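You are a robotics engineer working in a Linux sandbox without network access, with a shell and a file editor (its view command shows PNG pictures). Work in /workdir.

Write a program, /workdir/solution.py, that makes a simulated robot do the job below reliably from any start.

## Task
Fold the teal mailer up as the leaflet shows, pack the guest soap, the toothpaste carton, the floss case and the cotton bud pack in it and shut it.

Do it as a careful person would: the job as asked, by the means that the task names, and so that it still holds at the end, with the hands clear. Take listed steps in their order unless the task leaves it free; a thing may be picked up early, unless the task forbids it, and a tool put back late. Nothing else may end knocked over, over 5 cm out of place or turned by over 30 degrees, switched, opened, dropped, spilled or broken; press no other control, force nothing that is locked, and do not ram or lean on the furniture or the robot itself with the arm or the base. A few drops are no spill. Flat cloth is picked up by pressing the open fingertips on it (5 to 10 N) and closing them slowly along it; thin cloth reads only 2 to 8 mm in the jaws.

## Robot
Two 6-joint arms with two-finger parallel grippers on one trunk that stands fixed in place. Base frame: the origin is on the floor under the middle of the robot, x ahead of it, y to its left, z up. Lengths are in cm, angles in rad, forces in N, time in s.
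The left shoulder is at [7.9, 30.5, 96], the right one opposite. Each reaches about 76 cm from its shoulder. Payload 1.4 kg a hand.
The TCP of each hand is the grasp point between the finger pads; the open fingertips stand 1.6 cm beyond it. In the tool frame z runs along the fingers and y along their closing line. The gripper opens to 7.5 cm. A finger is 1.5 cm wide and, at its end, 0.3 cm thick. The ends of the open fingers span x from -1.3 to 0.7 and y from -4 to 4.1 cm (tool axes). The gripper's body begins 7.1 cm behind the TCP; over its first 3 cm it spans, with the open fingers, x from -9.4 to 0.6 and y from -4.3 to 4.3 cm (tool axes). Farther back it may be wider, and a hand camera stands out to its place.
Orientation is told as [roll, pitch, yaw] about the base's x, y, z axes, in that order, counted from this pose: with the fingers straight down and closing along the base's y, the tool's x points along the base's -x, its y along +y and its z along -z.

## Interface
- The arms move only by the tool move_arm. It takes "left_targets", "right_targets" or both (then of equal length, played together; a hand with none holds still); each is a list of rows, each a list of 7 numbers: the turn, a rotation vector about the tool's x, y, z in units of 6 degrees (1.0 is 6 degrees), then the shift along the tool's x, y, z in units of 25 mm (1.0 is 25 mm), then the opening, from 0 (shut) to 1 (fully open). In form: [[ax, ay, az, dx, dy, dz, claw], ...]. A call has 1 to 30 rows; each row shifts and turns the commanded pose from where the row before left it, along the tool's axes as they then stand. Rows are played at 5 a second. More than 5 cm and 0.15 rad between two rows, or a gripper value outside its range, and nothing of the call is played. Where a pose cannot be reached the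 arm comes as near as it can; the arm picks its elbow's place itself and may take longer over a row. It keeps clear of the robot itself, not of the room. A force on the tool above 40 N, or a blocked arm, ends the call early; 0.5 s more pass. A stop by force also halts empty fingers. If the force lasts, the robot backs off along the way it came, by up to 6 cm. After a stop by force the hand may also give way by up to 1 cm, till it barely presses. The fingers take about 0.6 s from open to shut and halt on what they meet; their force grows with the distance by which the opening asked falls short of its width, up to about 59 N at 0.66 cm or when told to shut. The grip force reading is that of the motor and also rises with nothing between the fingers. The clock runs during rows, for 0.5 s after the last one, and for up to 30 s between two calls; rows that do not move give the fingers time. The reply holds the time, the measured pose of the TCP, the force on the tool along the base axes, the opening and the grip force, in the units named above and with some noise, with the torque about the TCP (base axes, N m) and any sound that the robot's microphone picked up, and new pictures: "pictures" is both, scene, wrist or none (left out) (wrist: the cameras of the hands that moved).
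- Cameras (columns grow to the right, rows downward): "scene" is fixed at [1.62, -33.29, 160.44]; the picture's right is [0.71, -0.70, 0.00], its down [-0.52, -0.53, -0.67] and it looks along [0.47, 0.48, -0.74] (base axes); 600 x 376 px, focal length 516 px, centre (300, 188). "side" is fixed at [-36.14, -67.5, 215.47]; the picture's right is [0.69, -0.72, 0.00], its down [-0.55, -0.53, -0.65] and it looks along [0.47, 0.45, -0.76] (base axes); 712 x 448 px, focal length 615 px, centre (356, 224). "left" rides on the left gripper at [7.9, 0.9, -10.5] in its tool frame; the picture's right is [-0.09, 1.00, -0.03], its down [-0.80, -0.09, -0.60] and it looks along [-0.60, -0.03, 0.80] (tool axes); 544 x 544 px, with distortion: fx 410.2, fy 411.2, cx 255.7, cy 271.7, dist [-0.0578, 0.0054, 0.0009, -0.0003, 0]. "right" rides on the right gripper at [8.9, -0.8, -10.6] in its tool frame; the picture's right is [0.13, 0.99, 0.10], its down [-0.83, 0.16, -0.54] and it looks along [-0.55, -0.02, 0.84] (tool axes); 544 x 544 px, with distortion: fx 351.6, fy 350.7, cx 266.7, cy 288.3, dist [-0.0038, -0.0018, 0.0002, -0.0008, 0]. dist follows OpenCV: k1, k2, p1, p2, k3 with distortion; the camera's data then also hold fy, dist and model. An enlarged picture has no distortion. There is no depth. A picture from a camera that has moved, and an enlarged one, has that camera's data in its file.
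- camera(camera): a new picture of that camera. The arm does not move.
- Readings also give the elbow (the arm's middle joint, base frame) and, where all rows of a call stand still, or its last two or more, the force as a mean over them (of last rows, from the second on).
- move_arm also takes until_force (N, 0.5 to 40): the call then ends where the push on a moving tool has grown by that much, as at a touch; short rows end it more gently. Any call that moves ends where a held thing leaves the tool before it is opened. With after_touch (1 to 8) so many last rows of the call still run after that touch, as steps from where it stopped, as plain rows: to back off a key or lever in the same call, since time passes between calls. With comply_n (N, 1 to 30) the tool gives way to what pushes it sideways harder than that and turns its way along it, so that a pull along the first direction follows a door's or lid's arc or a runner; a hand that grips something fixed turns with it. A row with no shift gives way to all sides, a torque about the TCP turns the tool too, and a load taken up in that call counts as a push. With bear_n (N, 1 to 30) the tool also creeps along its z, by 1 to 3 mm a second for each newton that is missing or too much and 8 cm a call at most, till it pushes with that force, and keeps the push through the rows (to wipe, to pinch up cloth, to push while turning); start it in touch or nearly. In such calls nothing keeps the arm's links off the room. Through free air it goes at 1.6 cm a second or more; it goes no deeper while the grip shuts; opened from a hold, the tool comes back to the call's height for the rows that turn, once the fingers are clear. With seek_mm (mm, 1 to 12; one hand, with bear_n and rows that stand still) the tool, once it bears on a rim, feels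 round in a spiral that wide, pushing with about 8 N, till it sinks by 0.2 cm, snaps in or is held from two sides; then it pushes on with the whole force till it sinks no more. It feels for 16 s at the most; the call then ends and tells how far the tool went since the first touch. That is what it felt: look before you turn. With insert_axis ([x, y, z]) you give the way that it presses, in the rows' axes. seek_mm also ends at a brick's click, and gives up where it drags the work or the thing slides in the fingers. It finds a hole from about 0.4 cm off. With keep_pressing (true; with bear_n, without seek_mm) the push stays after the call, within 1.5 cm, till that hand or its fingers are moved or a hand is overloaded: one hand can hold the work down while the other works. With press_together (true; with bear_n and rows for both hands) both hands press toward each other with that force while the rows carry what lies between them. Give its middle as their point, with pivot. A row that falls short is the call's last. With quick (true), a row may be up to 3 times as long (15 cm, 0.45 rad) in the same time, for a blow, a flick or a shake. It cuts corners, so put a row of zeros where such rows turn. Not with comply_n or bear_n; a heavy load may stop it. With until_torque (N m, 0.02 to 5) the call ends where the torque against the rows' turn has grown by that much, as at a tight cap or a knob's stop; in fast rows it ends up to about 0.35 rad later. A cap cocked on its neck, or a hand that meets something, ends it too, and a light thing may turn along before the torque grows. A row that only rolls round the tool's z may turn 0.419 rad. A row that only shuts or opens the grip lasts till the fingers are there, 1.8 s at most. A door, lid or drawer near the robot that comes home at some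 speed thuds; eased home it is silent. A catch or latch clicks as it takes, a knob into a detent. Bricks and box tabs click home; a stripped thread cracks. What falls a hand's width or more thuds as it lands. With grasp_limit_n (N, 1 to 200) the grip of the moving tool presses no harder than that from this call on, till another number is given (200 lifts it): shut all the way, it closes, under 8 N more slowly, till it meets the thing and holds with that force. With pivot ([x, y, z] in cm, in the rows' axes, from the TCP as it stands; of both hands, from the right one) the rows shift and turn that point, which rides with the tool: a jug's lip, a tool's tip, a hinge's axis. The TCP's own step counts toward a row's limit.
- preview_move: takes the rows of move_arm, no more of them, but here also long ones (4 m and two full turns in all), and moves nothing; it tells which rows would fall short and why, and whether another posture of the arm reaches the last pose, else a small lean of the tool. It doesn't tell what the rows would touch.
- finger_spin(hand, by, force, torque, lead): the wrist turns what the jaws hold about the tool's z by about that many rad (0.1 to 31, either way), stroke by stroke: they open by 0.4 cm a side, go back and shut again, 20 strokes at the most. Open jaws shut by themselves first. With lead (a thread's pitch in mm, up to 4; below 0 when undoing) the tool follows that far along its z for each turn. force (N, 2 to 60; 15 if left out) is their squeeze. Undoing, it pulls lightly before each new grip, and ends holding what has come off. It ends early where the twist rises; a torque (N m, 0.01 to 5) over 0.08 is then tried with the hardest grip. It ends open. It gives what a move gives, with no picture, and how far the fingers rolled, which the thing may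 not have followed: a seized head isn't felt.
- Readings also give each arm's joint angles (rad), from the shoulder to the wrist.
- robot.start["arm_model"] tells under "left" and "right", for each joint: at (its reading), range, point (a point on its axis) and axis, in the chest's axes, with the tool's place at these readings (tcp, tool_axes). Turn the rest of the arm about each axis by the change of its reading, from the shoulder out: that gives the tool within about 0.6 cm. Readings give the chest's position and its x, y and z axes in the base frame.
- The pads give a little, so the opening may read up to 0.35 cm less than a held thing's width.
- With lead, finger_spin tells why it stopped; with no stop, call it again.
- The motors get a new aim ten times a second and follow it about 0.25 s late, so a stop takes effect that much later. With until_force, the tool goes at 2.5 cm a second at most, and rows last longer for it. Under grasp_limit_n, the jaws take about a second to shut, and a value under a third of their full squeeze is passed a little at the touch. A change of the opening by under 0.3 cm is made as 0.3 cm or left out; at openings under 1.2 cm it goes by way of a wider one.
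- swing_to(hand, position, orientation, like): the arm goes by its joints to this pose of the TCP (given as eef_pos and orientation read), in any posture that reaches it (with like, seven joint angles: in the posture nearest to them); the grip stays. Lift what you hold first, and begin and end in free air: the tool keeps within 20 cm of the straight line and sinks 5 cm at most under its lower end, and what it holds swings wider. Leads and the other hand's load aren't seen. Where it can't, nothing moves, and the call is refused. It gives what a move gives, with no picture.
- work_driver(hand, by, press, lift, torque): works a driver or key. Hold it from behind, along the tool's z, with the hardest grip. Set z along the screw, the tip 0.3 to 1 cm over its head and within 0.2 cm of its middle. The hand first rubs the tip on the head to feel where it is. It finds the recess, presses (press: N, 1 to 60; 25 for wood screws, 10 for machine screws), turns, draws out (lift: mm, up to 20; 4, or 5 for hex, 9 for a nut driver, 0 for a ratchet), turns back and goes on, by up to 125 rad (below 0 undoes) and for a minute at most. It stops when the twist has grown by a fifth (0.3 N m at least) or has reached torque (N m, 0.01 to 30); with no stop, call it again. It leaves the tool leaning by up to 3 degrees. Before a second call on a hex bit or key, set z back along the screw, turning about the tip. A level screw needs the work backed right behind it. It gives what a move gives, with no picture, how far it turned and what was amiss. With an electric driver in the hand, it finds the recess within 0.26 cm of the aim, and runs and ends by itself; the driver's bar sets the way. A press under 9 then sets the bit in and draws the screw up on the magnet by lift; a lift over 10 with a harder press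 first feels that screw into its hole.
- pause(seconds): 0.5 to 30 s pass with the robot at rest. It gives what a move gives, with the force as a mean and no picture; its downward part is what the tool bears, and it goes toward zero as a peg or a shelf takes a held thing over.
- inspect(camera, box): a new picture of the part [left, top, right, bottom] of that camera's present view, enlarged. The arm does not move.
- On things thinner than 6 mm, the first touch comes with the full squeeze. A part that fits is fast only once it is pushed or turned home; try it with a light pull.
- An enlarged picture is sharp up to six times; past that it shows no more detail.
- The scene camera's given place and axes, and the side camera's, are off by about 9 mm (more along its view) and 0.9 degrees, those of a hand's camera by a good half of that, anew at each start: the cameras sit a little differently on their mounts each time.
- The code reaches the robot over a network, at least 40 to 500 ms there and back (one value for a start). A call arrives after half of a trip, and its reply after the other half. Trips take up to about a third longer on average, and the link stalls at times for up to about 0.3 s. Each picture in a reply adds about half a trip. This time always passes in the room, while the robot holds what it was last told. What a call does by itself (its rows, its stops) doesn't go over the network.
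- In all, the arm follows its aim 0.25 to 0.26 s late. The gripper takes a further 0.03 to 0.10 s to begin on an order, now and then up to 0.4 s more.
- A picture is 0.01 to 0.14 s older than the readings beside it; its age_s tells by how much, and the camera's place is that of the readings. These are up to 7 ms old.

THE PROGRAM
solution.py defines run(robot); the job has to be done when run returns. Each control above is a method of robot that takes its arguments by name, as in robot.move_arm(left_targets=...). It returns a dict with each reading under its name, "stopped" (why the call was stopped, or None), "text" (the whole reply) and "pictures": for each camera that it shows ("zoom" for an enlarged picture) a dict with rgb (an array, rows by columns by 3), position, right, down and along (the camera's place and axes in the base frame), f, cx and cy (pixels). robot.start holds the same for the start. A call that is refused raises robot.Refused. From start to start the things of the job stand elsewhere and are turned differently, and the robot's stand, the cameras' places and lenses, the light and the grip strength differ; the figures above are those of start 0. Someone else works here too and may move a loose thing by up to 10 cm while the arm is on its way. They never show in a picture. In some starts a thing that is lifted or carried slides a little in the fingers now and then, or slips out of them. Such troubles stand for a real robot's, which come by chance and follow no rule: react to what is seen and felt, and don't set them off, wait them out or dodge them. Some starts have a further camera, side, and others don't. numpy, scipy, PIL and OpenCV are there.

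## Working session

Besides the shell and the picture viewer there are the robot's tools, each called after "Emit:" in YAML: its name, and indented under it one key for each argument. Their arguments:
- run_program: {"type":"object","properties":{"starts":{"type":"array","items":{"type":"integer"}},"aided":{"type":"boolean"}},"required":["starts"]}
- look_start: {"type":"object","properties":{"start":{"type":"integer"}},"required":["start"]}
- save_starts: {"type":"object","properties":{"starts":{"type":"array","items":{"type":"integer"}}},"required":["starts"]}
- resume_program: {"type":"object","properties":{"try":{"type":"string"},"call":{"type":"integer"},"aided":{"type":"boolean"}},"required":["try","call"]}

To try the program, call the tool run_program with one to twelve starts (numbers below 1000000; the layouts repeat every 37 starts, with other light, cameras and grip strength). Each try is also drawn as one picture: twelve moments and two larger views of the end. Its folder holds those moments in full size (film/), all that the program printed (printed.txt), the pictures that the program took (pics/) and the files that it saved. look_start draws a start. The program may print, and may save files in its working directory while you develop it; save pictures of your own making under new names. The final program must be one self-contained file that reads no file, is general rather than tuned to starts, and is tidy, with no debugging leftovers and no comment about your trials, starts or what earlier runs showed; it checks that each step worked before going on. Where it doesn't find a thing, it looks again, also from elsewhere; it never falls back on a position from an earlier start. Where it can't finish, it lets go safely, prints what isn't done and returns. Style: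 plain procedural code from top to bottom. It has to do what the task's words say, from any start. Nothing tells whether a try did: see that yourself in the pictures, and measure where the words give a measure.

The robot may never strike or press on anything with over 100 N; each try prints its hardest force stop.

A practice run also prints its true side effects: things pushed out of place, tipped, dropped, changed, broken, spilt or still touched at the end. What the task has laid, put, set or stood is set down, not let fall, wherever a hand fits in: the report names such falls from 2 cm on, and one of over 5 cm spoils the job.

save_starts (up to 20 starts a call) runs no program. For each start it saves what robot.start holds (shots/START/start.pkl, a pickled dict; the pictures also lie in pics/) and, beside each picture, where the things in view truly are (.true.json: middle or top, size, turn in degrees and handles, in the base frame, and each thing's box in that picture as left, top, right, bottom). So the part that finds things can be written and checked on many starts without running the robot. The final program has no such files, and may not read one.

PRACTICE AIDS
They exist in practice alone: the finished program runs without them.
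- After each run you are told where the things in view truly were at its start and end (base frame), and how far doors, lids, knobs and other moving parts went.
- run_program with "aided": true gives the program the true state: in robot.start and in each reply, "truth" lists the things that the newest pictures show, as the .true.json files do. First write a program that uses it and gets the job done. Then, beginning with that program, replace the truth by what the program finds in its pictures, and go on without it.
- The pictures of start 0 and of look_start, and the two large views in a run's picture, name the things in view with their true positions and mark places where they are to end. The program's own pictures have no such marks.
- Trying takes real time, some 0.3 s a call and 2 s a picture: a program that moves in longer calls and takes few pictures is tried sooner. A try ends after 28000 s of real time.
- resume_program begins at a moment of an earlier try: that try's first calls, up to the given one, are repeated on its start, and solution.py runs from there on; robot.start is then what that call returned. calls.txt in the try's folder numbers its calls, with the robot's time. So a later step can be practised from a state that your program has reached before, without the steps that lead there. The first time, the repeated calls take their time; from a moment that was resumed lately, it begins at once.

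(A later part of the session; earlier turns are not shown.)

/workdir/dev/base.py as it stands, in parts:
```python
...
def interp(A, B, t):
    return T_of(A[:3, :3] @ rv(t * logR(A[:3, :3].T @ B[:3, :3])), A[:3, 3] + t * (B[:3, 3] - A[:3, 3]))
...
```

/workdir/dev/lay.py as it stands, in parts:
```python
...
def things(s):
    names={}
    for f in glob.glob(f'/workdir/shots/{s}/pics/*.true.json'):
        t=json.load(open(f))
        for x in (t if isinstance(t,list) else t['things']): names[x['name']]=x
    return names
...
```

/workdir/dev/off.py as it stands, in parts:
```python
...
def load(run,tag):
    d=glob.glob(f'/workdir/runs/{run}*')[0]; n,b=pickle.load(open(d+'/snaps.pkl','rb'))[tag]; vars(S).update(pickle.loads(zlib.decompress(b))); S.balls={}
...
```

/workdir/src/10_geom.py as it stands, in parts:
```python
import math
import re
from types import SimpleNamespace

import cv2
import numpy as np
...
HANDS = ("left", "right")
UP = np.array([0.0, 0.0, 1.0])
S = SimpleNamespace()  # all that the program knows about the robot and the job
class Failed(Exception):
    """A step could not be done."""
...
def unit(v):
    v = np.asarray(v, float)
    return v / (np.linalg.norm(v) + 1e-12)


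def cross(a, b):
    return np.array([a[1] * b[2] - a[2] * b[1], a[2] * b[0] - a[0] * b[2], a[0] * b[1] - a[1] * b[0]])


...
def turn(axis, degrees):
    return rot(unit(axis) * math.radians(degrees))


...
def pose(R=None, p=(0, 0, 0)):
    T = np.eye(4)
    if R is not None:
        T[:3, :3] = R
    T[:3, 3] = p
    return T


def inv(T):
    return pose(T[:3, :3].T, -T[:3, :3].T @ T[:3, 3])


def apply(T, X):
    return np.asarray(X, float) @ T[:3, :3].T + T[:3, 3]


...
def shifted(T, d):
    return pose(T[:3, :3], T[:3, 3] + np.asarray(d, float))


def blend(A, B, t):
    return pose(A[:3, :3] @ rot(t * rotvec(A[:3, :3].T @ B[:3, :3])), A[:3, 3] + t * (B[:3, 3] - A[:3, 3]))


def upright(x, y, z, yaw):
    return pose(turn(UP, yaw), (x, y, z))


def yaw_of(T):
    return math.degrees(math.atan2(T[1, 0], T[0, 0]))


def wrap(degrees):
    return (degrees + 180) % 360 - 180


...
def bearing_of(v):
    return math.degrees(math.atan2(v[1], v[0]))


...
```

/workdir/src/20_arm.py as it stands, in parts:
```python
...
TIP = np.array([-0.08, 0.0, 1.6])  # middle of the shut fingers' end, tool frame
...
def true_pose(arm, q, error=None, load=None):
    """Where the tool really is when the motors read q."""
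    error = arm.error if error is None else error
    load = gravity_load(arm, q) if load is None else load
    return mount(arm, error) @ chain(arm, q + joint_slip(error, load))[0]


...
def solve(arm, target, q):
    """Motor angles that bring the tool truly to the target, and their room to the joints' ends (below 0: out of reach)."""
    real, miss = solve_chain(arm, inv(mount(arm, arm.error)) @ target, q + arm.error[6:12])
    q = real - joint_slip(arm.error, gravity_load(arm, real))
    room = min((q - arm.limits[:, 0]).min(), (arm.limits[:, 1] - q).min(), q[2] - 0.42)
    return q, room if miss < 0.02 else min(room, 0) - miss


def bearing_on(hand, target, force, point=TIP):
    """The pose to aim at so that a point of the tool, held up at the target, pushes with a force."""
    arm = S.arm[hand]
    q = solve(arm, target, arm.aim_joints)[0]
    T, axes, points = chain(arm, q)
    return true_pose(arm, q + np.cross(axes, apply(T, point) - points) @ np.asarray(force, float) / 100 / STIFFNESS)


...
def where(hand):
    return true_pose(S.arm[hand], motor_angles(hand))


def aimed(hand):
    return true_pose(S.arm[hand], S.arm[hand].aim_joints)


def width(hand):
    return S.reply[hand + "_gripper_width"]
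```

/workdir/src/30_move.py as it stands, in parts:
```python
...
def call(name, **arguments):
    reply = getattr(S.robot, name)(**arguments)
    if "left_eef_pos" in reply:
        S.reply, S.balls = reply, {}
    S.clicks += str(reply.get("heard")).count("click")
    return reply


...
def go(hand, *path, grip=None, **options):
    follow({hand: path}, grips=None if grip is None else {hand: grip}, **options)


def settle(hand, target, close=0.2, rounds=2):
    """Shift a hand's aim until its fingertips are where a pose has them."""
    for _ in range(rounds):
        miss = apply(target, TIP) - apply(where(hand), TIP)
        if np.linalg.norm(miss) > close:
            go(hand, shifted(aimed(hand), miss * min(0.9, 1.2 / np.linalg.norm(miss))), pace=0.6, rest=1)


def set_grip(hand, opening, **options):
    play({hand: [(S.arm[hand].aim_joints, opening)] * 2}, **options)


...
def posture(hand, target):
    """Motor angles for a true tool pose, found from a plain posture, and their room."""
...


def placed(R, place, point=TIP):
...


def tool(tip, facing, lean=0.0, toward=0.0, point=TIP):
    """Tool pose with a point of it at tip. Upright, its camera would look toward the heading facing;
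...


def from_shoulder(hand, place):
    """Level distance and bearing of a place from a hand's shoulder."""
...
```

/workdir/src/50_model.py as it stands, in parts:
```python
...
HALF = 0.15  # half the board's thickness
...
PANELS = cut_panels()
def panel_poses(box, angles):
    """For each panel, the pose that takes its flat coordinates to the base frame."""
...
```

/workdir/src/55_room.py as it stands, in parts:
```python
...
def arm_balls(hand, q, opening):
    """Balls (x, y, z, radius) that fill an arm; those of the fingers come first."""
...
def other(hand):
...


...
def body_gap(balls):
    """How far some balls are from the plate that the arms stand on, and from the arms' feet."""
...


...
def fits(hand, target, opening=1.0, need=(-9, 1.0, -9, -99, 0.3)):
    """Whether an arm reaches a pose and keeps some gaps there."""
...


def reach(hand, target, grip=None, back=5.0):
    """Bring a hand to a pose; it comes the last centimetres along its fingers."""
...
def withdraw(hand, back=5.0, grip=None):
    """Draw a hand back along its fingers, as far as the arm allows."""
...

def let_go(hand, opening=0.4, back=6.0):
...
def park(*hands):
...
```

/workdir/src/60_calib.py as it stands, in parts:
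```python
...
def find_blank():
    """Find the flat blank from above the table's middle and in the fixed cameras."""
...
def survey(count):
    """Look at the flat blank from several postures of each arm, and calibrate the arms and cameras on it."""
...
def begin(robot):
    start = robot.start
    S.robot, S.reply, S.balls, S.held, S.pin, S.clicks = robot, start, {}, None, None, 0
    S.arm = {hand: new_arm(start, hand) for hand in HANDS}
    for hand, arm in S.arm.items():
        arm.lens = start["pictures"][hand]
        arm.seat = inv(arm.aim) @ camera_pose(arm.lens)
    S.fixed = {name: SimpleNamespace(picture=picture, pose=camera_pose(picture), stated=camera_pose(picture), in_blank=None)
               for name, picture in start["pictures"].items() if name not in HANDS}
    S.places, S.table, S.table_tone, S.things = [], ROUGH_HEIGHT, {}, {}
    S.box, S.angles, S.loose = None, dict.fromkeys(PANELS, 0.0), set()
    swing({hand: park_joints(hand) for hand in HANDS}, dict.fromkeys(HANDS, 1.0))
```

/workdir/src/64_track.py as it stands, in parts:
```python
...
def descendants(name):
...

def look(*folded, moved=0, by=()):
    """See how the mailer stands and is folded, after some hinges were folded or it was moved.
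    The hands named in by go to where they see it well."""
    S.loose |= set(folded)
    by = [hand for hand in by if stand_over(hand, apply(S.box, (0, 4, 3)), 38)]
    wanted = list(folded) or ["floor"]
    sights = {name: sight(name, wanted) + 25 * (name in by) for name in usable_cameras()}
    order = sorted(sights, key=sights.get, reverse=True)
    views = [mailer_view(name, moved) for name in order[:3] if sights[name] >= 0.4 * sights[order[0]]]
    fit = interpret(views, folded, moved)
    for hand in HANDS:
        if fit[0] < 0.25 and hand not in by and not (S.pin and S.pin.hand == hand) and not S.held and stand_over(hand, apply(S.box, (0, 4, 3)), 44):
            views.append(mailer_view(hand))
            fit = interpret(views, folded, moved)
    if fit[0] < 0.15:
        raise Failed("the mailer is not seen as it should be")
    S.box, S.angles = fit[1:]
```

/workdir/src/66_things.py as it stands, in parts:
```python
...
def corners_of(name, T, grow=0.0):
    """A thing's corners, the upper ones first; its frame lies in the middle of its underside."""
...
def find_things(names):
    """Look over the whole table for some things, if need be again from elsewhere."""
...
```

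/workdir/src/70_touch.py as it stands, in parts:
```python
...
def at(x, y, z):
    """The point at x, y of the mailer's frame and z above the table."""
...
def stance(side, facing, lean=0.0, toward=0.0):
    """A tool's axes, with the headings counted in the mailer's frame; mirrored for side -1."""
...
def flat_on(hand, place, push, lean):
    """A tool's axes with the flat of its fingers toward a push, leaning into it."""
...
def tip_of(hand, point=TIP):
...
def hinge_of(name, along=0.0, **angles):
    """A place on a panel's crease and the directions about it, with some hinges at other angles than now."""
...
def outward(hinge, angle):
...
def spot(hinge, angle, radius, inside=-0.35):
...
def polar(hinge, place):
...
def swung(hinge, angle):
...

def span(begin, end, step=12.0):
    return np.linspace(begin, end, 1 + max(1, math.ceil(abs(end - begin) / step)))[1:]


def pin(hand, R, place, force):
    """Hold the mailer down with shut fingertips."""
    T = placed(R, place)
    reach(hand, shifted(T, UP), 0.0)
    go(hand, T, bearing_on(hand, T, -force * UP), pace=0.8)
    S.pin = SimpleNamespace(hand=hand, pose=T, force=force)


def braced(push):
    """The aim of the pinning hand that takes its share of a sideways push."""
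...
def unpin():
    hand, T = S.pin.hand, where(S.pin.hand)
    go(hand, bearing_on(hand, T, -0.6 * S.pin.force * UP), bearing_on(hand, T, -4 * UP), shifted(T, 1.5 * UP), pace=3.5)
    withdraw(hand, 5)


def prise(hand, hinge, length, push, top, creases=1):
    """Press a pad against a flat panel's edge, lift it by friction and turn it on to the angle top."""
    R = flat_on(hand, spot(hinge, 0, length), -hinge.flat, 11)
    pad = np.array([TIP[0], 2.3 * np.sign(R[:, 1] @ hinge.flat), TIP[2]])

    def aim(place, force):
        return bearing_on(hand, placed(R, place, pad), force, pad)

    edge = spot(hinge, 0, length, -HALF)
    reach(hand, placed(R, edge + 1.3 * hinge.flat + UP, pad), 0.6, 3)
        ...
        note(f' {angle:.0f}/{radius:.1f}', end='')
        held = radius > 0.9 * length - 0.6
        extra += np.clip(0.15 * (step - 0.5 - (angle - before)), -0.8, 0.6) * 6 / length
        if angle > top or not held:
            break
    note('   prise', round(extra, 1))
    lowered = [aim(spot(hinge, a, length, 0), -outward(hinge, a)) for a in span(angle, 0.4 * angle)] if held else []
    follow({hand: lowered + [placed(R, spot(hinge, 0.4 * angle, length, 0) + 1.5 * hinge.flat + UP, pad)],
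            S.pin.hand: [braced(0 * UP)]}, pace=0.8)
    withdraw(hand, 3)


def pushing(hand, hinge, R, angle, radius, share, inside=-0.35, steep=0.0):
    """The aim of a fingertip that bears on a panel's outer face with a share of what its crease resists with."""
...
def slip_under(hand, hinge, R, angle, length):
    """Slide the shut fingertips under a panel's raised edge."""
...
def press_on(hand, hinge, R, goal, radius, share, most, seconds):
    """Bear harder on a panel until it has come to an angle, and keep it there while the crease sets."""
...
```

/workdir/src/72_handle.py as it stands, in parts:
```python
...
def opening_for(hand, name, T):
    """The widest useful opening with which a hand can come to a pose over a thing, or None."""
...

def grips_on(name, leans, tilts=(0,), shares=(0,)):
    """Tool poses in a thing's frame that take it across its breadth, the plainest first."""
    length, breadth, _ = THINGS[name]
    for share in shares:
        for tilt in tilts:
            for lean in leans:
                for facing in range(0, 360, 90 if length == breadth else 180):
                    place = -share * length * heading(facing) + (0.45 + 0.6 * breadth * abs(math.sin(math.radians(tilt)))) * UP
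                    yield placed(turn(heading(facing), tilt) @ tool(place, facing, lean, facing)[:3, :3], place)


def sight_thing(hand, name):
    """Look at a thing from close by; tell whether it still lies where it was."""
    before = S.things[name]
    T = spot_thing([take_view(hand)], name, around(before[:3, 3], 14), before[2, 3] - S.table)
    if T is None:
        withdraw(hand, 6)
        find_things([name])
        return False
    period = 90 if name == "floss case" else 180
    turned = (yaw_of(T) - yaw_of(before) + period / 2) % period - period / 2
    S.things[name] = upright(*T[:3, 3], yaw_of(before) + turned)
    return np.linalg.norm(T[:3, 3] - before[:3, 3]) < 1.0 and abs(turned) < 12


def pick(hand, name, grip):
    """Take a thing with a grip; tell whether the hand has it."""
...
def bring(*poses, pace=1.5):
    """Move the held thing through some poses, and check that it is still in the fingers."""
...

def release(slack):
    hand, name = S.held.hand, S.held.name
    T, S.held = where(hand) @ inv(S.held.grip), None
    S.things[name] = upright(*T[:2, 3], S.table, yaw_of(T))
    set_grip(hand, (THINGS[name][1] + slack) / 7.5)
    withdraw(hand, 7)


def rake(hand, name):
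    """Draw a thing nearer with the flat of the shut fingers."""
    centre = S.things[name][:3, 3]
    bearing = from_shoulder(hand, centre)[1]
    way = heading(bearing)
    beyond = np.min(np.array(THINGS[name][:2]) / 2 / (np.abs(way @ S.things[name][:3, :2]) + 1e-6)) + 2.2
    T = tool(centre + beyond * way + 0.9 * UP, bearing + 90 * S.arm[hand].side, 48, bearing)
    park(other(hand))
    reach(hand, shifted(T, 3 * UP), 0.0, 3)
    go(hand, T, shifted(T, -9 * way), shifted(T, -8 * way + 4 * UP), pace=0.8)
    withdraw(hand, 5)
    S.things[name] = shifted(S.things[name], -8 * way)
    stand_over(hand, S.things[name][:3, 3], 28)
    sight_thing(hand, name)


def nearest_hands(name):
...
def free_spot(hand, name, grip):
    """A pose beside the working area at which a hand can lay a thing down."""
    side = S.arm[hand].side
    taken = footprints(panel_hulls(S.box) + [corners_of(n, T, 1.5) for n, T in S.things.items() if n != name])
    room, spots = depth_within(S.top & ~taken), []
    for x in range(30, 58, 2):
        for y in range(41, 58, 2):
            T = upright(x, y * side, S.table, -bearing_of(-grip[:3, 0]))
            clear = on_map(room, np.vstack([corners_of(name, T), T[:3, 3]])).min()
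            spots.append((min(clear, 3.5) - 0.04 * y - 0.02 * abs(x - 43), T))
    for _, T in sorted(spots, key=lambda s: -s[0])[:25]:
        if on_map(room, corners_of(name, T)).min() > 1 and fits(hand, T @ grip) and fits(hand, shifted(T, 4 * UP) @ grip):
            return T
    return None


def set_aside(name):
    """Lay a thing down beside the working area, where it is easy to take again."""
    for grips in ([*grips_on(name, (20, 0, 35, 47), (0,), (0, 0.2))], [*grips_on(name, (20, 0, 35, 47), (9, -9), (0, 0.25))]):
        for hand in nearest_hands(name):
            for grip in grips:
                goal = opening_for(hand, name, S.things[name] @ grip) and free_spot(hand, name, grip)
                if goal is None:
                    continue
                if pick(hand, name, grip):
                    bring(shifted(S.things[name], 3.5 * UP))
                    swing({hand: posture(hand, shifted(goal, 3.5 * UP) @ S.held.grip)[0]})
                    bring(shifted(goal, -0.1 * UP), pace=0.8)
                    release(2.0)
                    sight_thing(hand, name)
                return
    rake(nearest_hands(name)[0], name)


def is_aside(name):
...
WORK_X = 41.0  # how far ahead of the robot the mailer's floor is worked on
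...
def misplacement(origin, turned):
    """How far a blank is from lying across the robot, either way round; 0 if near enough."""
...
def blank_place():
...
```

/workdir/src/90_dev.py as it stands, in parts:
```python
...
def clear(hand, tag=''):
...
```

View /workdir/start0/pics/000_scene.png

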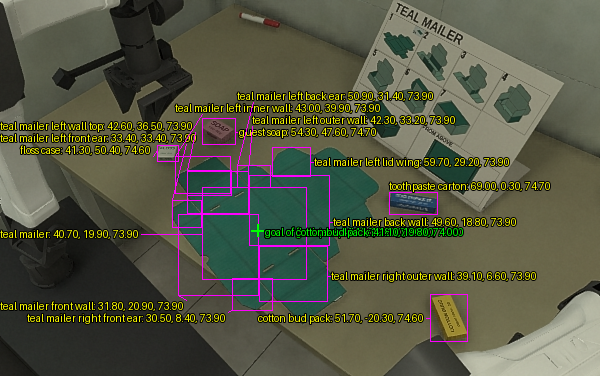

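```bash
cd /workdir; cp -r src /tmp/src_ctx_old
python3 - <<'EOF'
import re
def sub(f,a,b,n=1):
    s=open(f).read(); assert a in s,(f,a); open(f,'w').write(s.replace(a,b) if n==0 else s.replace(a,b,n))
f='src/64_track.py'
sub(f,'''def look(*folded, moved=0, by=()):
    """See how the mailer stands and is folded, after some hinges were folded or it was moved.
    The hands named in by go to where they see it well."""
    S.loose |= set(folded)
''','''def look(folded=None, moved=0, by=()):
    """See how the mailer stands and is folded. folded holds the expected angles of the hinges last worked on,
    moved tells how far it may have slid, and the hands named in by go to where they see it well."""
    folded = folded or {}
    S.angles |= folded
    S.loose |= set(folded)
''')
f='src/70_touch.py'
s=open(f).read()
s=re.sub(r'\n *note\(.*\)','',s)
s=s.replace('''    hand, T = S.pin.hand, where(S.pin.hand)
    go(hand, bearing_on(hand, T, -0.6 * S.pin.force * UP), bearing_on(hand, T, -4 * UP), shifted(T, 1.5 * UP), pace=3.5)
    withdraw(hand, 5)
''','''    if S.pin:
        hand, force, T, S.pin = S.pin.hand, S.pin.force, where(S.pin.hand), None
        go(hand, bearing_on(hand, T, -0.6 * force * UP), bearing_on(hand, T, -4 * UP), shifted(T, 1.5 * UP), pace=3.5)
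        withdraw(hand, 5)
''')
s=s.replace('''def pin(hand, R, place, force):
    """Hold the mailer down with shut fingertips."""
    T = placed(R, place)
    reach(hand, shifted(T, UP), 0.0)
    go(hand, T, bearing_on(hand, T, -force * UP), pace=0.8)
    S.pin = SimpleNamespace(hand=hand, pose=T, force=force)
''','''def pin(hand, axes, place, force):
    """Hold the mailer down with shut fingertips, in a stance and at a place in its frame."""
    for _ in range(3):
        if S.pin and S.pin.hand == hand and np.linalg.norm((tip_of(hand) - at(*place))[:2]) < 2.5:
            return
        unpin()
        park(other(hand))
        T = placed(stance(*axes), at(*place))
        reach(hand, shifted(T, UP), 0.0)
        go(hand, T, bearing_on(hand, T, -force * UP), pace=0.8)
        S.pin = SimpleNamespace(hand=hand, pose=T, force=force)
        look()
''')
s=s.replace('''lift it by friction and turn it on to the angle top."""''','''lift it by friction and turn it on to the angle top; tell how far it came."""''')
s=s.replace('''            S.pin.hand: [braced(0 * UP)]}, pace=0.8)
    withdraw(hand, 3)
''','''            S.pin.hand: [braced(0 * UP)]}, pace=0.8)
    withdraw(hand, 3)
    return angle if held else before
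''')
s=s.replace('''def span(begin''','''def sprung(angle):
    """The angle at which a crease comes to rest after it was folded so far."""
    return max(0.0, 0.58 * (angle - 13))


def span(begin''')
open(f,'w').write(s)
EOF
cat > src/80_walls.py <<'EOF'
# ---------------------------------------------------------------- the front and back walls
# The blank lies across the robot for these steps, with one hand on either end of it.

def ends():
    """The hands at the blank's front and at its back, and the side of it that is nearer to the robot."""
    return ("left", "right", 1) if S.box[0, 0] < 0 else ("right", "left", -1)


def lift_edge(hand, name, along):
    for attempt in range(5):
        if S.angles[name] > 5.5:
            return
        hinge = hinge_of(name, along)
        S.angles[name] = max(S.angles[name], sprung(prise(hand, hinge, hinge.length, 14 + attempt, 27)))
        S.loose.add(name)
        look()
    raise Failed(f"the {name}'s edge does not come up")


def raise_front_edge():
    front, back, near = ends()
    pin(back, (near, 210, 40, -90), (3 * near, 1, 0.45), 23)
    lift_edge(front, "front", 4 * near)


def crease_flap():
    """Bend the flap up, which gives a hold for raising the back."""
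    front, back, near = ends()
    pin(front, (near, 150, 42, 90), (2 * near, 15, 0.45), 23)
    lift_edge(back, "flap", 2 * near)
    hinge, angle = hinge_of("flap", 2 * near), S.angles["flap"]
    R = flat_on(back, spot(hinge, 0, 4), -hinge.flat, 48)
    slip_under(back, hinge, R, angle, hinge.length)
    go(back, *[pushing(back, hinge, R, a, 4.1, 1.1) for a in span(angle, 132)], pace=0.7, rest=1)
    press_on(back, hinge, R, 134, 4.1, 1.1, 4, 2)
    go(back, *[pushing(back, hinge, R, a, 4.1, 0) for a in span(130, 50)], pace=1.2)
    withdraw(back, 4)
    look({"flap": 70})


def swing_lid_up():
    front, back, near = ends()
    pin(front, (near, 180, 32, 90), (3 * near, -2.5, 0.45), 20)
    hinge, root = hinge_of("back", 3 * near), hinge_of("flap", 3 * near)
    slope = polar(hinge, root.centre)[1]
    if slope < 7:
        T = placed(flat_on(back, root.centre, -hinge.flat, 90 - S.angles["flap"] - slope), spot(root, S.angles["flap"], 2.0, 0))
        way = [swung(hinge, a) @ T for a in np.linspace(0, 40, 6)]
        reach(back, T, 0.4)
        set_grip(back, 0.0, grasp_limit_n=20)
        go(back, *way, pace=1.5, rest=2)
        go(back, *way[-2:1:-1], pace=1.5)
        let_go(back)
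        look({"back": 14, "lid": -3})
    else:
        R = flat_on(back, spot(hinge, 0, 18), -hinge.flat, 45)
        reach(back, placed(R, spot(hinge, slope - 6, 19.5, 0)), 0.0, 2)
        go(back, placed(R, spot(hinge, max(1, slope - 9), 16, 0)), pace=1)
        go(back, *[pushing(back, hinge, R, a, 16, 1.1) for a in span(slope, 108)], pace=1.5, rest=1)
        go(back, *[pushing(back, hinge, R, a, 16, 0) for a in span(104, 42)], pace=2.5)
        look({"back": 60, "lid": -8})


def fold_back():
    front, back, near = ends()
    pin(front, (near, 180, 32, 90), (3 * near, -2.5, 0.45), 20)
    hinge, angle = hinge_of("back", 3 * near), S.angles["back"]

    def axes(a):
        return flat_on(back, spot(hinge, 0, 6), -hinge.flat, np.interp(a, (55, 100), (68, 45)))

    reach(back, placed(axes(angle), spot(hinge, angle, 11, -3.5)), 0.0, 0)
    go(back, placed(axes(angle), spot(hinge, angle, 4.9, -0.8)), pace=1.5)
    go(back, *[pushing(back, hinge, axes(a), a, 4.9, np.interp(a, (angle, 95, 110), (0.3, 1.2, 2.4))) for a in span(angle, 136)], pace=0.7, rest=1)
    press_on(back, hinge, axes(136), 149, 4.8, 2.4, 6, 25)
    go(back, *[pushing(back, hinge, axes(136), a, 4.9, 0) for a in span(140, 70)], pace=1.2)
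    withdraw(back)
    look({"back": 86, "lid": -16})


def fold_front():
    front, back, near = ends()
    pin(back, (near, 185, 20, 190), (5.5 * near, 1.0, 0.45), 23)
    lift_edge(front, "front", 4 * near)
    hinge, angle = hinge_of("front", 2.5 * near), S.angles["front"]
    R = flat_on(front, spot(hinge, 0, 4), -hinge.flat, 48)
    slip_under(front, hinge, R, angle, hinge.length)
    go(front, *[pushing(front, hinge, R, a, 4.7, 1.1) for a in span(angle, 136)], pace=0.7, rest=1)
    press_on(front, hinge, R, 149, 4.7, 1.1, 5, 25)
    go(front, *[pushing(front, hinge, R, a, 4.7, 0) for a in span(140, 70)], pace=1.2)
    withdraw(front)
    S.loose |= {name for name in PANELS if "ear" in name}
    look({"front": 86})


def work_pose():
    return upright(WORK_X, 0, S.box[2, 3], -90)


def faces_robot():
    miss = inv(work_pose()) @ S.box
    return abs(yaw_of(miss)) < 6 and np.linalg.norm(miss[:2, 3]) < 2


def turn_box():
    """Take the mailer by its flap and slide it toward the pose in which it faces the robot."""
    unpin()
    park(*HANDS)
    look()
    hinge, angle, options = hinge_of("flap"), S.angles["flap"], []
    for hand in HANDS:
        for sign in (1, -1):
            z, y = -outward(hinge, angle), sign * outward(hinge, angle + 90)
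            grip = inv(S.box) @ placed(np.c_[cross(y, z), y, z], spot(hinge, angle, 2.8, 0))
            if fits(hand, S.box @ grip @ pose(p=(0, 0, -5)), 0.5):
                q, way = posture(hand, S.box @ grip)[0], []
                for t in np.linspace(0, 1, 11):
                    q, room = solve(S.arm[hand], blend(S.box, work_pose(), t) @ grip, q)
                    if room < 0.15 or body_gap(arm_balls(hand, q, 0)[:-6]) < 0.5:
                        break
                    way.append(blend(S.box, work_pose(), t))
                options.append((way, hand, grip))
    way, hand, grip = max(options, key=lambda option: len(option[0]), default=([], None, None))
    if len(way) < 2:
        raise Failed("the flap is out of reach")
    reach(hand, S.box @ grip, 0.5)
    set_grip(hand, 0.0, grasp_limit_n=20)
    go(hand, *[shifted(T @ grip, 0.6 * UP) for T in way], way[-1] @ grip, pace=1.2, rest=2)
    S.box = way[-1]
    let_go(hand, 0.5, 5)
    look(moved=5, by=[hand])


EOF
cat > src/82_sides.py <<'EOF'
# ---------------------------------------------------------------- the ears and the side walls
# The mailer faces the robot from here on, so each hand has one side of it.

def hold_floor(hand):
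    side = S.arm[hand].side
    pin(hand, (side, 80, 35, 55), (-5 * side, 0, 0.45), 14)


def fold_ear(hand, wall):
    hold_floor(other(hand))
    name, side = f"{hand} {wall} ear", -S.arm[hand].side
    hinge, angle = hinge_of(name, 7.6 if wall == "back" else -7.6), S.angles[name]
    stances = ((90, 140), (50, 40), (180, 105)) if wall == "back" else ((170, 165), (40, 28), (145, 200))

    def axes(a):
        return stance(side, *[np.interp(a, (0, 160), pair) for pair in stances])

    def aim(a, share):
        return pushing(hand, hinge, axes(a), a, 4.5, share, -0.55)

    reach(hand, placed(axes(angle), spot(hinge, angle, 4.5, -2.0)), 0.0, 4)
    go(hand, aim(angle - 5, 0), *[aim(a, 1.1) for a in span(angle, 172)], pace=0.7, rest=4)
    if angle > 60:
        call("pause", seconds=10)
    go(hand, *[aim(a, 0) for a in span(170, 70)], pace=1.2)
    withdraw(hand, 5)
    look({name: 95})


def square_wall(hand, wall):
    """Set a wall upright by its ear."""
    side, end, before = -S.arm[hand].side, 1 if wall == "back" else -1, S.angles[wall]
    hinge, T = hinge_of(wall), placed(stance(side, 90, 35 + 10 * end, 90), at(9.85 * side, 2.2 * end, 3.2))
    reach(hand, swung(hinge, before - 90) @ T, 0.4, 5)
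    set_grip(hand, 0.0, grasp_limit_n=8)
    go(hand, *[swung(hinge, a - 90) @ T for a in span(before, 92)], bearing_on(hand, swung(hinge, 4) @ T, -2 * UP), pace=0.4, rest=2)
    let_go(hand)
    look({wall: 88})


def rolling(hand, turned):
    """Aim and opening of a hand whose inner pad has turned the inner wall so far, while its outer pad backs the outer wall."""
    side = -S.arm[hand].side
    hinge = hinge_of(hand + " outer", np.interp(turned, (150, 230), (-0.3, 0.4)))
    outer = min(90, turned - 20)
    rim = outer + np.interp(turned - outer, (20, 60, 125), (8, 35, 96))
    radius = np.interp(turned, (30, 70, 185, 238), (4.5, 2.8, 2.8, 5.3))
    place = spot(hinge, turned, radius, -HALF) + 6.09 * outward(hinge, outer) + 0.68 * outward(hinge, rim)
    lean, forward = np.interp(turned, (110, 180, 225, 240), (48, 30, 10, 0)), np.interp(turned, (60, 150, 230), (0, 20, 30))
    R = S.box[:3, :3] @ turn((0, side, 0), lean) @ tool((0, 0, 0), 90, forward, 90)[:3, :3]
    gap = (np.interp(turned, (112, 130, 170, 195), (2.0, 1.2, 1.0, HALF)) + (hinge.centre - place) @ hinge.flat) / math.cos(math.radians(lean))
    gap = min(gap, 7.5) if turned > 112 else np.interp(turned, (75, 108), (0, 5.2))
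    pad = np.array([TIP[0], side * gap / 2, TIP[2]])
    force = np.interp(turned, (100, 118, 200, 238), (1.4, 4.0, 4.0, 1.0)) * outward(hinge, turned + 90) - np.interp(turned, (180, 210, 238), (0, 3, 1)) * hinge.flat
    return bearing_on(hand, placed(R, place, pad), force, pad), gap / 7.5


def side_edge(hand):
    """Distance and angle of a side's free edge from the floor's crease."""
    return polar(hinge_of(hand + " outer"), apply(panel_poses(S.box, S.angles)[hand + " inner"], (-23.2 * S.arm[hand].side, 0, 0)))


def lift_side(hand):
    hold_floor(other(hand))
    S.angles[hand + " inner"] = sprung(0.8 * prise(hand, hinge_of(hand + " rim"), 6.74, 10, 36, 2))
    S.loose.add(hand + " inner")
    look()


def roll_side(hand):
    """Raise a side wall, roll it over the ears and squeeze its tabs across the floor into their slots."""
    side = -S.arm[hand].side
    hold_floor(other(hand))
    for wall in ("back", "front") * 2:
        if not S.latched and not 85 < S.angles[wall] < 93:
            square_wall(hand, wall)
    radius, angle = side_edge(hand)
    aims, openings = zip(*[rolling(hand, a) for a in span(30, 240, 8)])
    if angle < 30:
        slip_under(hand, hinge_of(hand + " outer", -0.3), stance(side, 90, 48, 180), angle, radius)
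    else:
        reach(hand, aims[0], 0.0, 2)
    S.clicks = 0
    go(hand, *aims, grip=openings, pace=0.8, rest=1)
    R = stance(side, 90, 30, 90)
    for squeeze in (12, 24, 36, 200, 200):
        go(hand, placed(R, at((10.48 - min(width(hand), 2.8) / 2) * side, 0.4, 1.2)), grip=0.0, rest=2, grasp_limit_n=squeeze)
        if width(hand) < 1.1:
            break
    clicked = S.clicks > 0 and 0.5 < width(hand) < 1.1
    T = placed(R, at(10.05 * side, 0.4, 1.2))
    go(hand, T, grasp_limit_n=5, rest=1)
    go(hand, bearing_on(hand, T, -8 * UP), pace=0.7, rest=2)
    let_go(hand, 0.4, 7)
    rolled = dict.fromkeys(descendants(hand + " outer"), 90.0)
    look(rolled, by=[hand])
    if clicked and S.angles[hand + " outer"] > 78:
        S.angles |= rolled | dict.fromkeys(("front", "back", hand + " front ear", hand + " back ear"), 90.0)
        S.loose -= {*rolled, "front", "back", hand + " front ear", hand + " back ear"}
        S.latched.add(hand)
        press_rim(hand)


def press_rim(hand):
    side = -S.arm[hand].side
    T = placed(stance(side, 180, 20, 90), at(9.7 * side, 0, 6.6))
    reach(hand, shifted(T, UP), 0.0, 2)
    go(hand, T, bearing_on(hand, T, -4 * UP), pace=0.5, rest=1)
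    go(hand, bearing_on(hand, T, -12 * UP), bearing_on(hand, T, -25 * UP), pace=0.7, rest=1)
    go(hand, bearing_on(hand, T, -10 * UP), T, shifted(T, 3 * UP), pace=1)


EOF
cat > src/83_pack.py <<'EOF'
# ---------------------------------------------------------------- packing

# Each thing's place on the mailer's floor, and the tilt that keeps the fingers off the wall beside it.
SLOTS = {"guest soap": (-4.2, 2.8, 17), "toothpaste carton": (-2.8, -2.3, -6),
         "floss case": (5.3, -2.0, -6), "cotton bud pack": (3.8, 3.2, 17)}


def is_packed(name):
    corners = apply(inv(S.box), corners_of(name, S.things[name]))
    return np.abs(corners[:, 0]).max() < 8.6 and -4.9 < corners[:, 1].min() and corners[:, 1].max() < 6.4


def slot_pose(hand, name):
    """The pose in which a hand sets a thing down: on its lower edge, and heading away from that hand's side."""
    x, y, tilt = SLOTS[name]
    edge = np.array([0, -np.sign(tilt) * THINGS[name][1] / 2, 0])
    return S.box @ pose(turn((1, 0, 0), tilt), edge + (x, y, HALF)) @ upright(*-edge, 90 - 90 * S.arm[hand].side)


def pack(name):
    hand, grip = nearest_hands(name)[0], grip_on(name, 20)
    unpin()
    park(other(hand))
    look(by=[hand])
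    if not is_aside(name) or not face_grip(hand, name, grip):
        set_aside(name)
    elif pick(hand, name, grip):
        slot = slot_pose(hand, name)
        beside = upright(*at(-20 * S.arm[hand].side, 0, 3.5), yaw_of(slot))
        above = upright(*at(SLOTS[name][0], 0, 8.5), yaw_of(slot))
        carry_to(beside)
        bring(shifted(beside, 5 * UP), above, slot @ pose(p=(0, 0, 6)), slot @ pose(p=(0, 0, 2.8)))
        settle(hand, slot @ pose(p=(0, 0, 2.8)) @ S.held.grip)
        bring(shifted(slot, -0.1 * UP), pace=0.5)
        release(0.9)
        look(by=[hand])
        sight_thing(hand, name)


EOF
cat > src/84_lid.py <<'EOF'
# ---------------------------------------------------------------- the lid

def hold_front(hand):
    """Take the front wall, slide the mailer to the working pose and hold it down there."""
    side = S.arm[hand].side
    grip = inv(S.box) @ placed(stance(side, 0, 20, 0), at(-3 * side, -5.9, 2.6))
    reach(hand, S.box @ grip, 0.35, 6)
    set_grip(hand, 0.0, grasp_limit_n=30)
    S.box = work_pose()
    go(hand, shifted(S.box @ grip, 0.3 * UP), S.box @ grip, pace=0.7, rest=1)
    go(hand, bearing_on(hand, S.box @ grip, -12 * UP), pace=0.7, rest=1)
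    S.pin = SimpleNamespace(hand=hand, pose=S.box @ grip, force=0)
    look(moved=2)


def fold_wing(hand):
    unpin()
    park(hand)
    hold_front(other(hand))
    name, side = hand + " wing", -S.arm[hand].side
    angle, lid = S.angles[name], S.angles["lid"]

    def hinge(a):
        return hinge_of(name, 17.8, lid=lid + np.interp(a, (0, 12, 60, 90, 150), (0, 12, 12, 4, -11)))

    def axes(a):
        return stance(side, *[np.interp(a, (40, 165), pair) for pair in ((135, 60), (60, 60), (180, 133))])

    def aim(a, share):
        return pushing(hand, hinge(a), axes(a), a, 4.3, share, -0.6)

    reach(hand, placed(axes(angle), spot(hinge_of(name, 17.8), angle, 4.3, -2.2)), 0.0, 3)
    go(hand, aim(angle - 5, 0), *[aim(a, 1.1) for a in span(angle, 178)], pace=0.7, rest=4)
    if angle > 60:
        call("pause", seconds=10)
    go(hand, *[aim(a, 0) for a in span(178, 62)], pace=1.2)
    withdraw(hand, 5)
    look({name: 94})


def hold_rim():
    pin("left", (1, 90, 52, 0), (-10, 0, 6.45), 15)


def crease_lid(hand):
    hold_rim()
    side, hinge, angle = -S.arm[hand].side, hinge_of("lid"), S.angles["lid"]

    def axes(a):
        return stance(side, *[np.interp(a, (-20, 60), pair) for pair in ((160, 165), (55, 35), (165, 140))])

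    reach(hand, placed(axes(angle), spot(hinge, angle, 9.5, -2.2)), 0.0, 4)
    go(hand, *[pushing(hand, hinge, axes(a), a, 9.5, 1.1) for a in span(angle, 80)], pace=1.2, rest=1)
    call("pause", seconds=10)
    go(hand, *[pushing(hand, hinge, axes(a), a, 9.5, 0) for a in span(80, 25)], pace=1.5)
    withdraw(hand, 5)
    look({"lid": 47})


def straddling(hand, lid, flap, inside=-0.2):
    """Pose and opening of a hand with one fingertip on the lid and the other on the flap."""
    on_lid, on_flap = spot(hinge_of("lid"), lid, 7.9, inside - 0.3), spot(hinge_of("flap", lid=lid), flap, 3.5, inside)
    y = unit(on_lid - on_flap) * S.arm[hand].side
    x = turn(y, -30) @ (-S.arm[hand].side * S.box[:3, 0])
    return placed(np.c_[x, y, cross(x, y)], (on_lid + on_flap) / 2), min(1.0, np.linalg.norm(on_lid - on_flap) / 7.5)


def flap_tip():
    """The flap's free edge in the mailer's frame."""
    return apply(inv(S.box), spot(hinge_of("flap"), S.angles["flap"], 5.55, 0))


def is_tucked():
    return flap_tip()[1] > -6.2 and flap_tip()[2] < 5.6


def tuck_flap(hand):
    """Curl the flap under with a pinch and lead it in behind the front wall."""
    hold_rim()
    lid, flap = S.angles["lid"], S.angles["flap"]
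    T, opening = straddling(hand, lid, flap, -1.0)
    reach(hand, T, opening, 3)
    settle(hand, T)
    for lid, flap, push in ((lid, flap, 0), (lid + 2, 92, 2), (max(lid + 3, 52), 114, 3.2), (63, 114, 3.2), (71, 107, 3)):
        T, opening = straddling(hand, lid, flap)
        go(hand, aimed(hand), bearing_on(hand, T, push * S.box[:3, 1]), grip=(S.arm[hand].grip, opening), pace=0.5, rest=1)
    T, opening = straddling(hand, 69, 100, -1.0)
    go(hand, T, grip=opening, pace=0.7)
    withdraw(hand, 4)
    look({"lid": 72, "flap": 100}, by=[hand])


def press_lid(hand):
    hold_rim()
    side, hinge, angle = -S.arm[hand].side, hinge_of("lid"), S.angles["lid"]
    R = stance(side, 170, 25, 130)
    reach(hand, placed(R, spot(hinge, angle, 10.2, -2)), 0.0, 3)
    go(hand, *[pushing(hand, hinge, R, a, 10.2, 1.5) for a in span(angle, 90)], pushing(hand, hinge, R, 90, 10.2, 6), pace=0.7, rest=1)
    call("pause", seconds=20)
    go(hand, *[pushing(hand, hinge, R, a, 10.2, 0) for a in (92, 75)], pace=0.7)
    withdraw(hand, 5)
    unpin()
    S.angles["lid"] = 90
    park(other(hand))
    look({"lid": 90, "flap": 90}, by=[hand])


EOF
cat > src/88_job.py <<'EOF'
# ---------------------------------------------------------------- the job

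def stand_back():
    """Put down what is held, let go and take the hands clear."""
    steps = [put_back, unpin] + [partial(let_go, hand, max(0.4, S.arm[hand].grip)) for hand in HANDS] + [partial(park, hand) for hand in HANDS]
    for step in steps:
        with suppress(Failed, S.robot.Refused):
            step()


def insist(what, done, step, *arguments, tries=4):
    """Do a step until it is seen to have worked."""
    trouble = "it does not come right"
    for _ in range(tries):
        if done():
            return
        try:
            step(*arguments)
        except (Failed, S.robot.Refused) as failure:
            trouble = failure
            stand_back()
            look({name: S.angles[name] for name in S.loose}, moved=4)
    if not done():
        raise Failed(f"could not {what}: {trouble}")


def folded_past(name, angle):
    return lambda: S.angles[name] > angle


def look_around():
    find_blank()
    survey(6)
    find_things(list(THINGS))


def lay_out():
    for name in sorted(THINGS, key=lambda name: from_shoulder(nearest_hands(name)[0], S.things[name][:3, 3])[0]):
        insist(f"set the {name} aside", partial(is_aside, name), set_aside, name, tries=7)
    insist("lay the flat mailer straight", lambda: misplacement(*blank_place())[0] < 0.8, push_blank, tries=16)


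def fold_up():
    insist("raise the front's edge", folded_past("front", 5.5), raise_front_edge)
    insist("crease the flap", folded_past("flap", 55), crease_flap)
    insist("raise the lid", folded_past("back", 40), swing_lid_up, tries=6)
    insist("fold the back wall", folded_past("back", 81), fold_back)
    insist("fold the front wall", folded_past("front", 81), fold_front)
    insist("turn the mailer", faces_robot, turn_box, tries=5)
    for hand in ("right", "left"):
        for wall in ("back", "front"):
            insist(f"fold the {hand} {wall} ear", folded_past(f"{hand} {wall} ear", 88), fold_ear, hand, wall)
    for hand in ("left", "right"):
        insist(f"lift the {hand} side", lambda: side_edge(hand)[1] > 2.5, lift_side, hand)
        insist(f"lock the {hand} side", lambda: hand in S.latched, roll_side, hand)


def pack_things():
    for name in SLOTS:
        insist(f"pack the {name}", partial(is_packed, name), pack, name, tries=7)


def shut():
    for hand in ("right", "left"):
        insist(f"fold the {hand} wing", folded_past(hand + " wing", 89), fold_wing, hand)
    insist("crease the lid", folded_past("lid", 35), crease_lid, "right")
    insist("tuck the flap in", is_tucked, tuck_flap, "right")
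    insist("shut the lid", folded_past("lid", 87), press_lid, "right")


def run(robot):
    begin(robot)
    try:
        look_around()
        lay_out()
        survey(3)
        fold_up()
        pack_things()
        shut()
        print("The mailer is folded, packed and shut.")
    except (Failed, robot.Refused) as trouble:
        print(f"Not finished: {trouble}. The steps after that are not done either.")
    stand_back()
EOF
python3 - <<'EOF'
def sub(f,a,b,n=1):
    s=open(f).read(); assert a in s,(f,a); open(f,'w').write(s.replace(a,b) if n==0 else s.replace(a,b,n))
f='/workdir/src/10_geom.py'
sub(f,'import re\n','import re\nfrom contextlib import suppress\nfrom functools import partial\n')
f='/workdir/src/60_calib.py'
sub(f,'S.box, S.angles, S.loose = None, dict.fromkeys(PANELS, 0.0), set()','S.box, S.angles, S.loose, S.latched = None, dict.fromkeys(PANELS, 0.0), set(), set()')
f='/workdir/src/70_touch.py'
sub(f,'''        go(hand, bearing_on(hand, T, -0.6 * force * UP), bearing_on(hand, T, -4 * UP), shifted(T, 1.5 * UP), pace=3.5)
        withdraw(hand, 5)
''','''        if force:
            go(hand, bearing_on(hand, T, -0.6 * force * UP), bearing_on(hand, T, -4 * UP), shifted(T, 1.5 * UP), pace=3.5)
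            withdraw(hand, 5)
        else:
            let_go(hand, 0.35)
''')
f='/workdir/src/72_handle.py'
s=open(f).read()
a=s.index('def grips_on'); b=s.index('def sight_thing')
s=s[:a]+'''def grip_on(name, lean, tilt=0, share=0.0):
    """A tool pose in a thing's frame that takes it across its breadth, by a share of its length behind its middle."""
    length, breadth, _ = THINGS[name]
    place = (-share * length, 0, 0.45 + 0.6 * breadth * abs(math.sin(math.radians(tilt))))
    return placed(turn((1, 0, 0), tilt) @ tool(place, 0, lean, 0)[:3, :3], place)


def face_grip(hand, name, grip):
    """Turn a thing's frame to that of its like sides from which a hand can take it with a grip; tell whether there is one."""
    T, bearing = S.things[name], from_shoulder(hand, S.things[name][:3, 3])[1]
    for angle in sorted(range(0, 360, symmetry(name)), key=lambda a: abs(wrap(yaw_of(T) + a - bearing))):
        if opening_for(hand, name, T @ upright(0, 0, 0, angle) @ grip):
            S.things[name] = T @ upright(0, 0, 0, angle)
            return True
    return False


def symmetry(name):
    return 90 if THINGS[name][0] == THINGS[name][1] else 180


'''+s[b:]
s=s.replace('''    period = 90 if name == "floss case" else 180
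    turned = (yaw_of(T) - yaw_of(before) + period / 2) % period - period / 2
''','''    turned = math.remainder(yaw_of(T) - yaw_of(before), symmetry(name))
''')
s=s.replace('''def release(slack):''','''def carry_to(goal):
    """Lift the held thing a little and carry it level to a pose."""
    hand, grip = S.held.hand, S.held.grip
    way = [true_pose(S.arm[hand], q) @ inv(grip) for q in np.linspace(S.arm[hand].aim_joints, posture(hand, goal @ grip)[0], 7)]
    bring(upright(*way[0][:2, 3], goal[2, 3], yaw_of(way[0])), pace=1.0)
    bring(*[upright(*T[:2, 3], goal[2, 3], yaw_of(T)) for T in way[1:]], pace=2.5)


def release(slack):''')
s=s.replace('''def rake(hand, name):''','''def lay_down(goal, height=3.5):
    carry_to(shifted(goal, height * UP))
    bring(shifted(goal, -0.1 * UP), pace=0.8)
    release(2.0)


def put_back():
    """Lay a thing that is still in the fingers where it was taken from."""
    try:
        if S.held and width(S.held.hand) > 1:
            lay_down(S.things[S.held.name], 9)
    finally:
        S.held = None


def rake(hand, name):''')
s=s.replace('S.table, -bearing_of(-grip[:3, 0]))','S.table, 0)')
a=s.index('    for grips in ([*grips_on'); b=s.index('    rake(nearest_hands')
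s=s[:a]+'''    for tilt in (0, 9, -9):
        for hand in nearest_hands(name):
            for grip in [grip_on(name, lean, tilt, share) for share in (0, 0.22) for lean in (20, 0, 35, 47)]:
                goal = free_spot(hand, name, grip) if face_grip(hand, name, grip) else None
                if goal is not None:
                    if pick(hand, name, grip):
                        lay_down(goal)
                        sight_thing(hand, name)
                    return
'''+s[b:]
open(f,'w').write(s)
EOF
sed -n 1,40p dev/x35.py | head -5; grep -n "survey" dev/*.py | head; cat runs/016*/printed.txt | head -30; python3 -c "
import json;t=json.load(open('shots/0/pics/000_scene.true.json'))
for x in t:
    if 'ear' not in x['name'] and 'wall' not in x['name']: print(x)"
```

```text
def hold_front(hand):
    side = S.arm[hand].side
    def grip(): return placed(stance(side, 0, 20, 0), at(-3 * side, -5.9, 2.0))
    reach(hand, grip(), 0.35, 6); set_grip(hand, 0.0, grasp_limit_n=30); print('w', width(hand))
    S.box = upright(41, 0, S.box[2, 3], -90)
== cal: call 45 t=81.8
[44.34 -0.27 73.55] -156.32913380607144
[46] cal ([43.4, -0.2, 73.6], -156.0, 0) {}
-103.6010732296961 [-15.92 -65.8   60.49]
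[48] 0 0 ([43.4, -0.2, 73.6], -156.0, 0) {}
[51] 90 0 ([43.4, -0.2, 73.6], -156.0, 0) {}
[54] 180 0 ([43.4, -0.2, 73.6], -156.0, 0) {}
[57] 0 1 ([43.4, -0.2, 73.6], -156.0, 0) {}Traceback (most recent call last):
  File "<string>", line 4, in <module>
    if 'ear' not in x['name'] and 'wall' not in x['name']: print(x)
                    ~^^^^^^^^
TypeError: string indices must be integers, not 'str'
```

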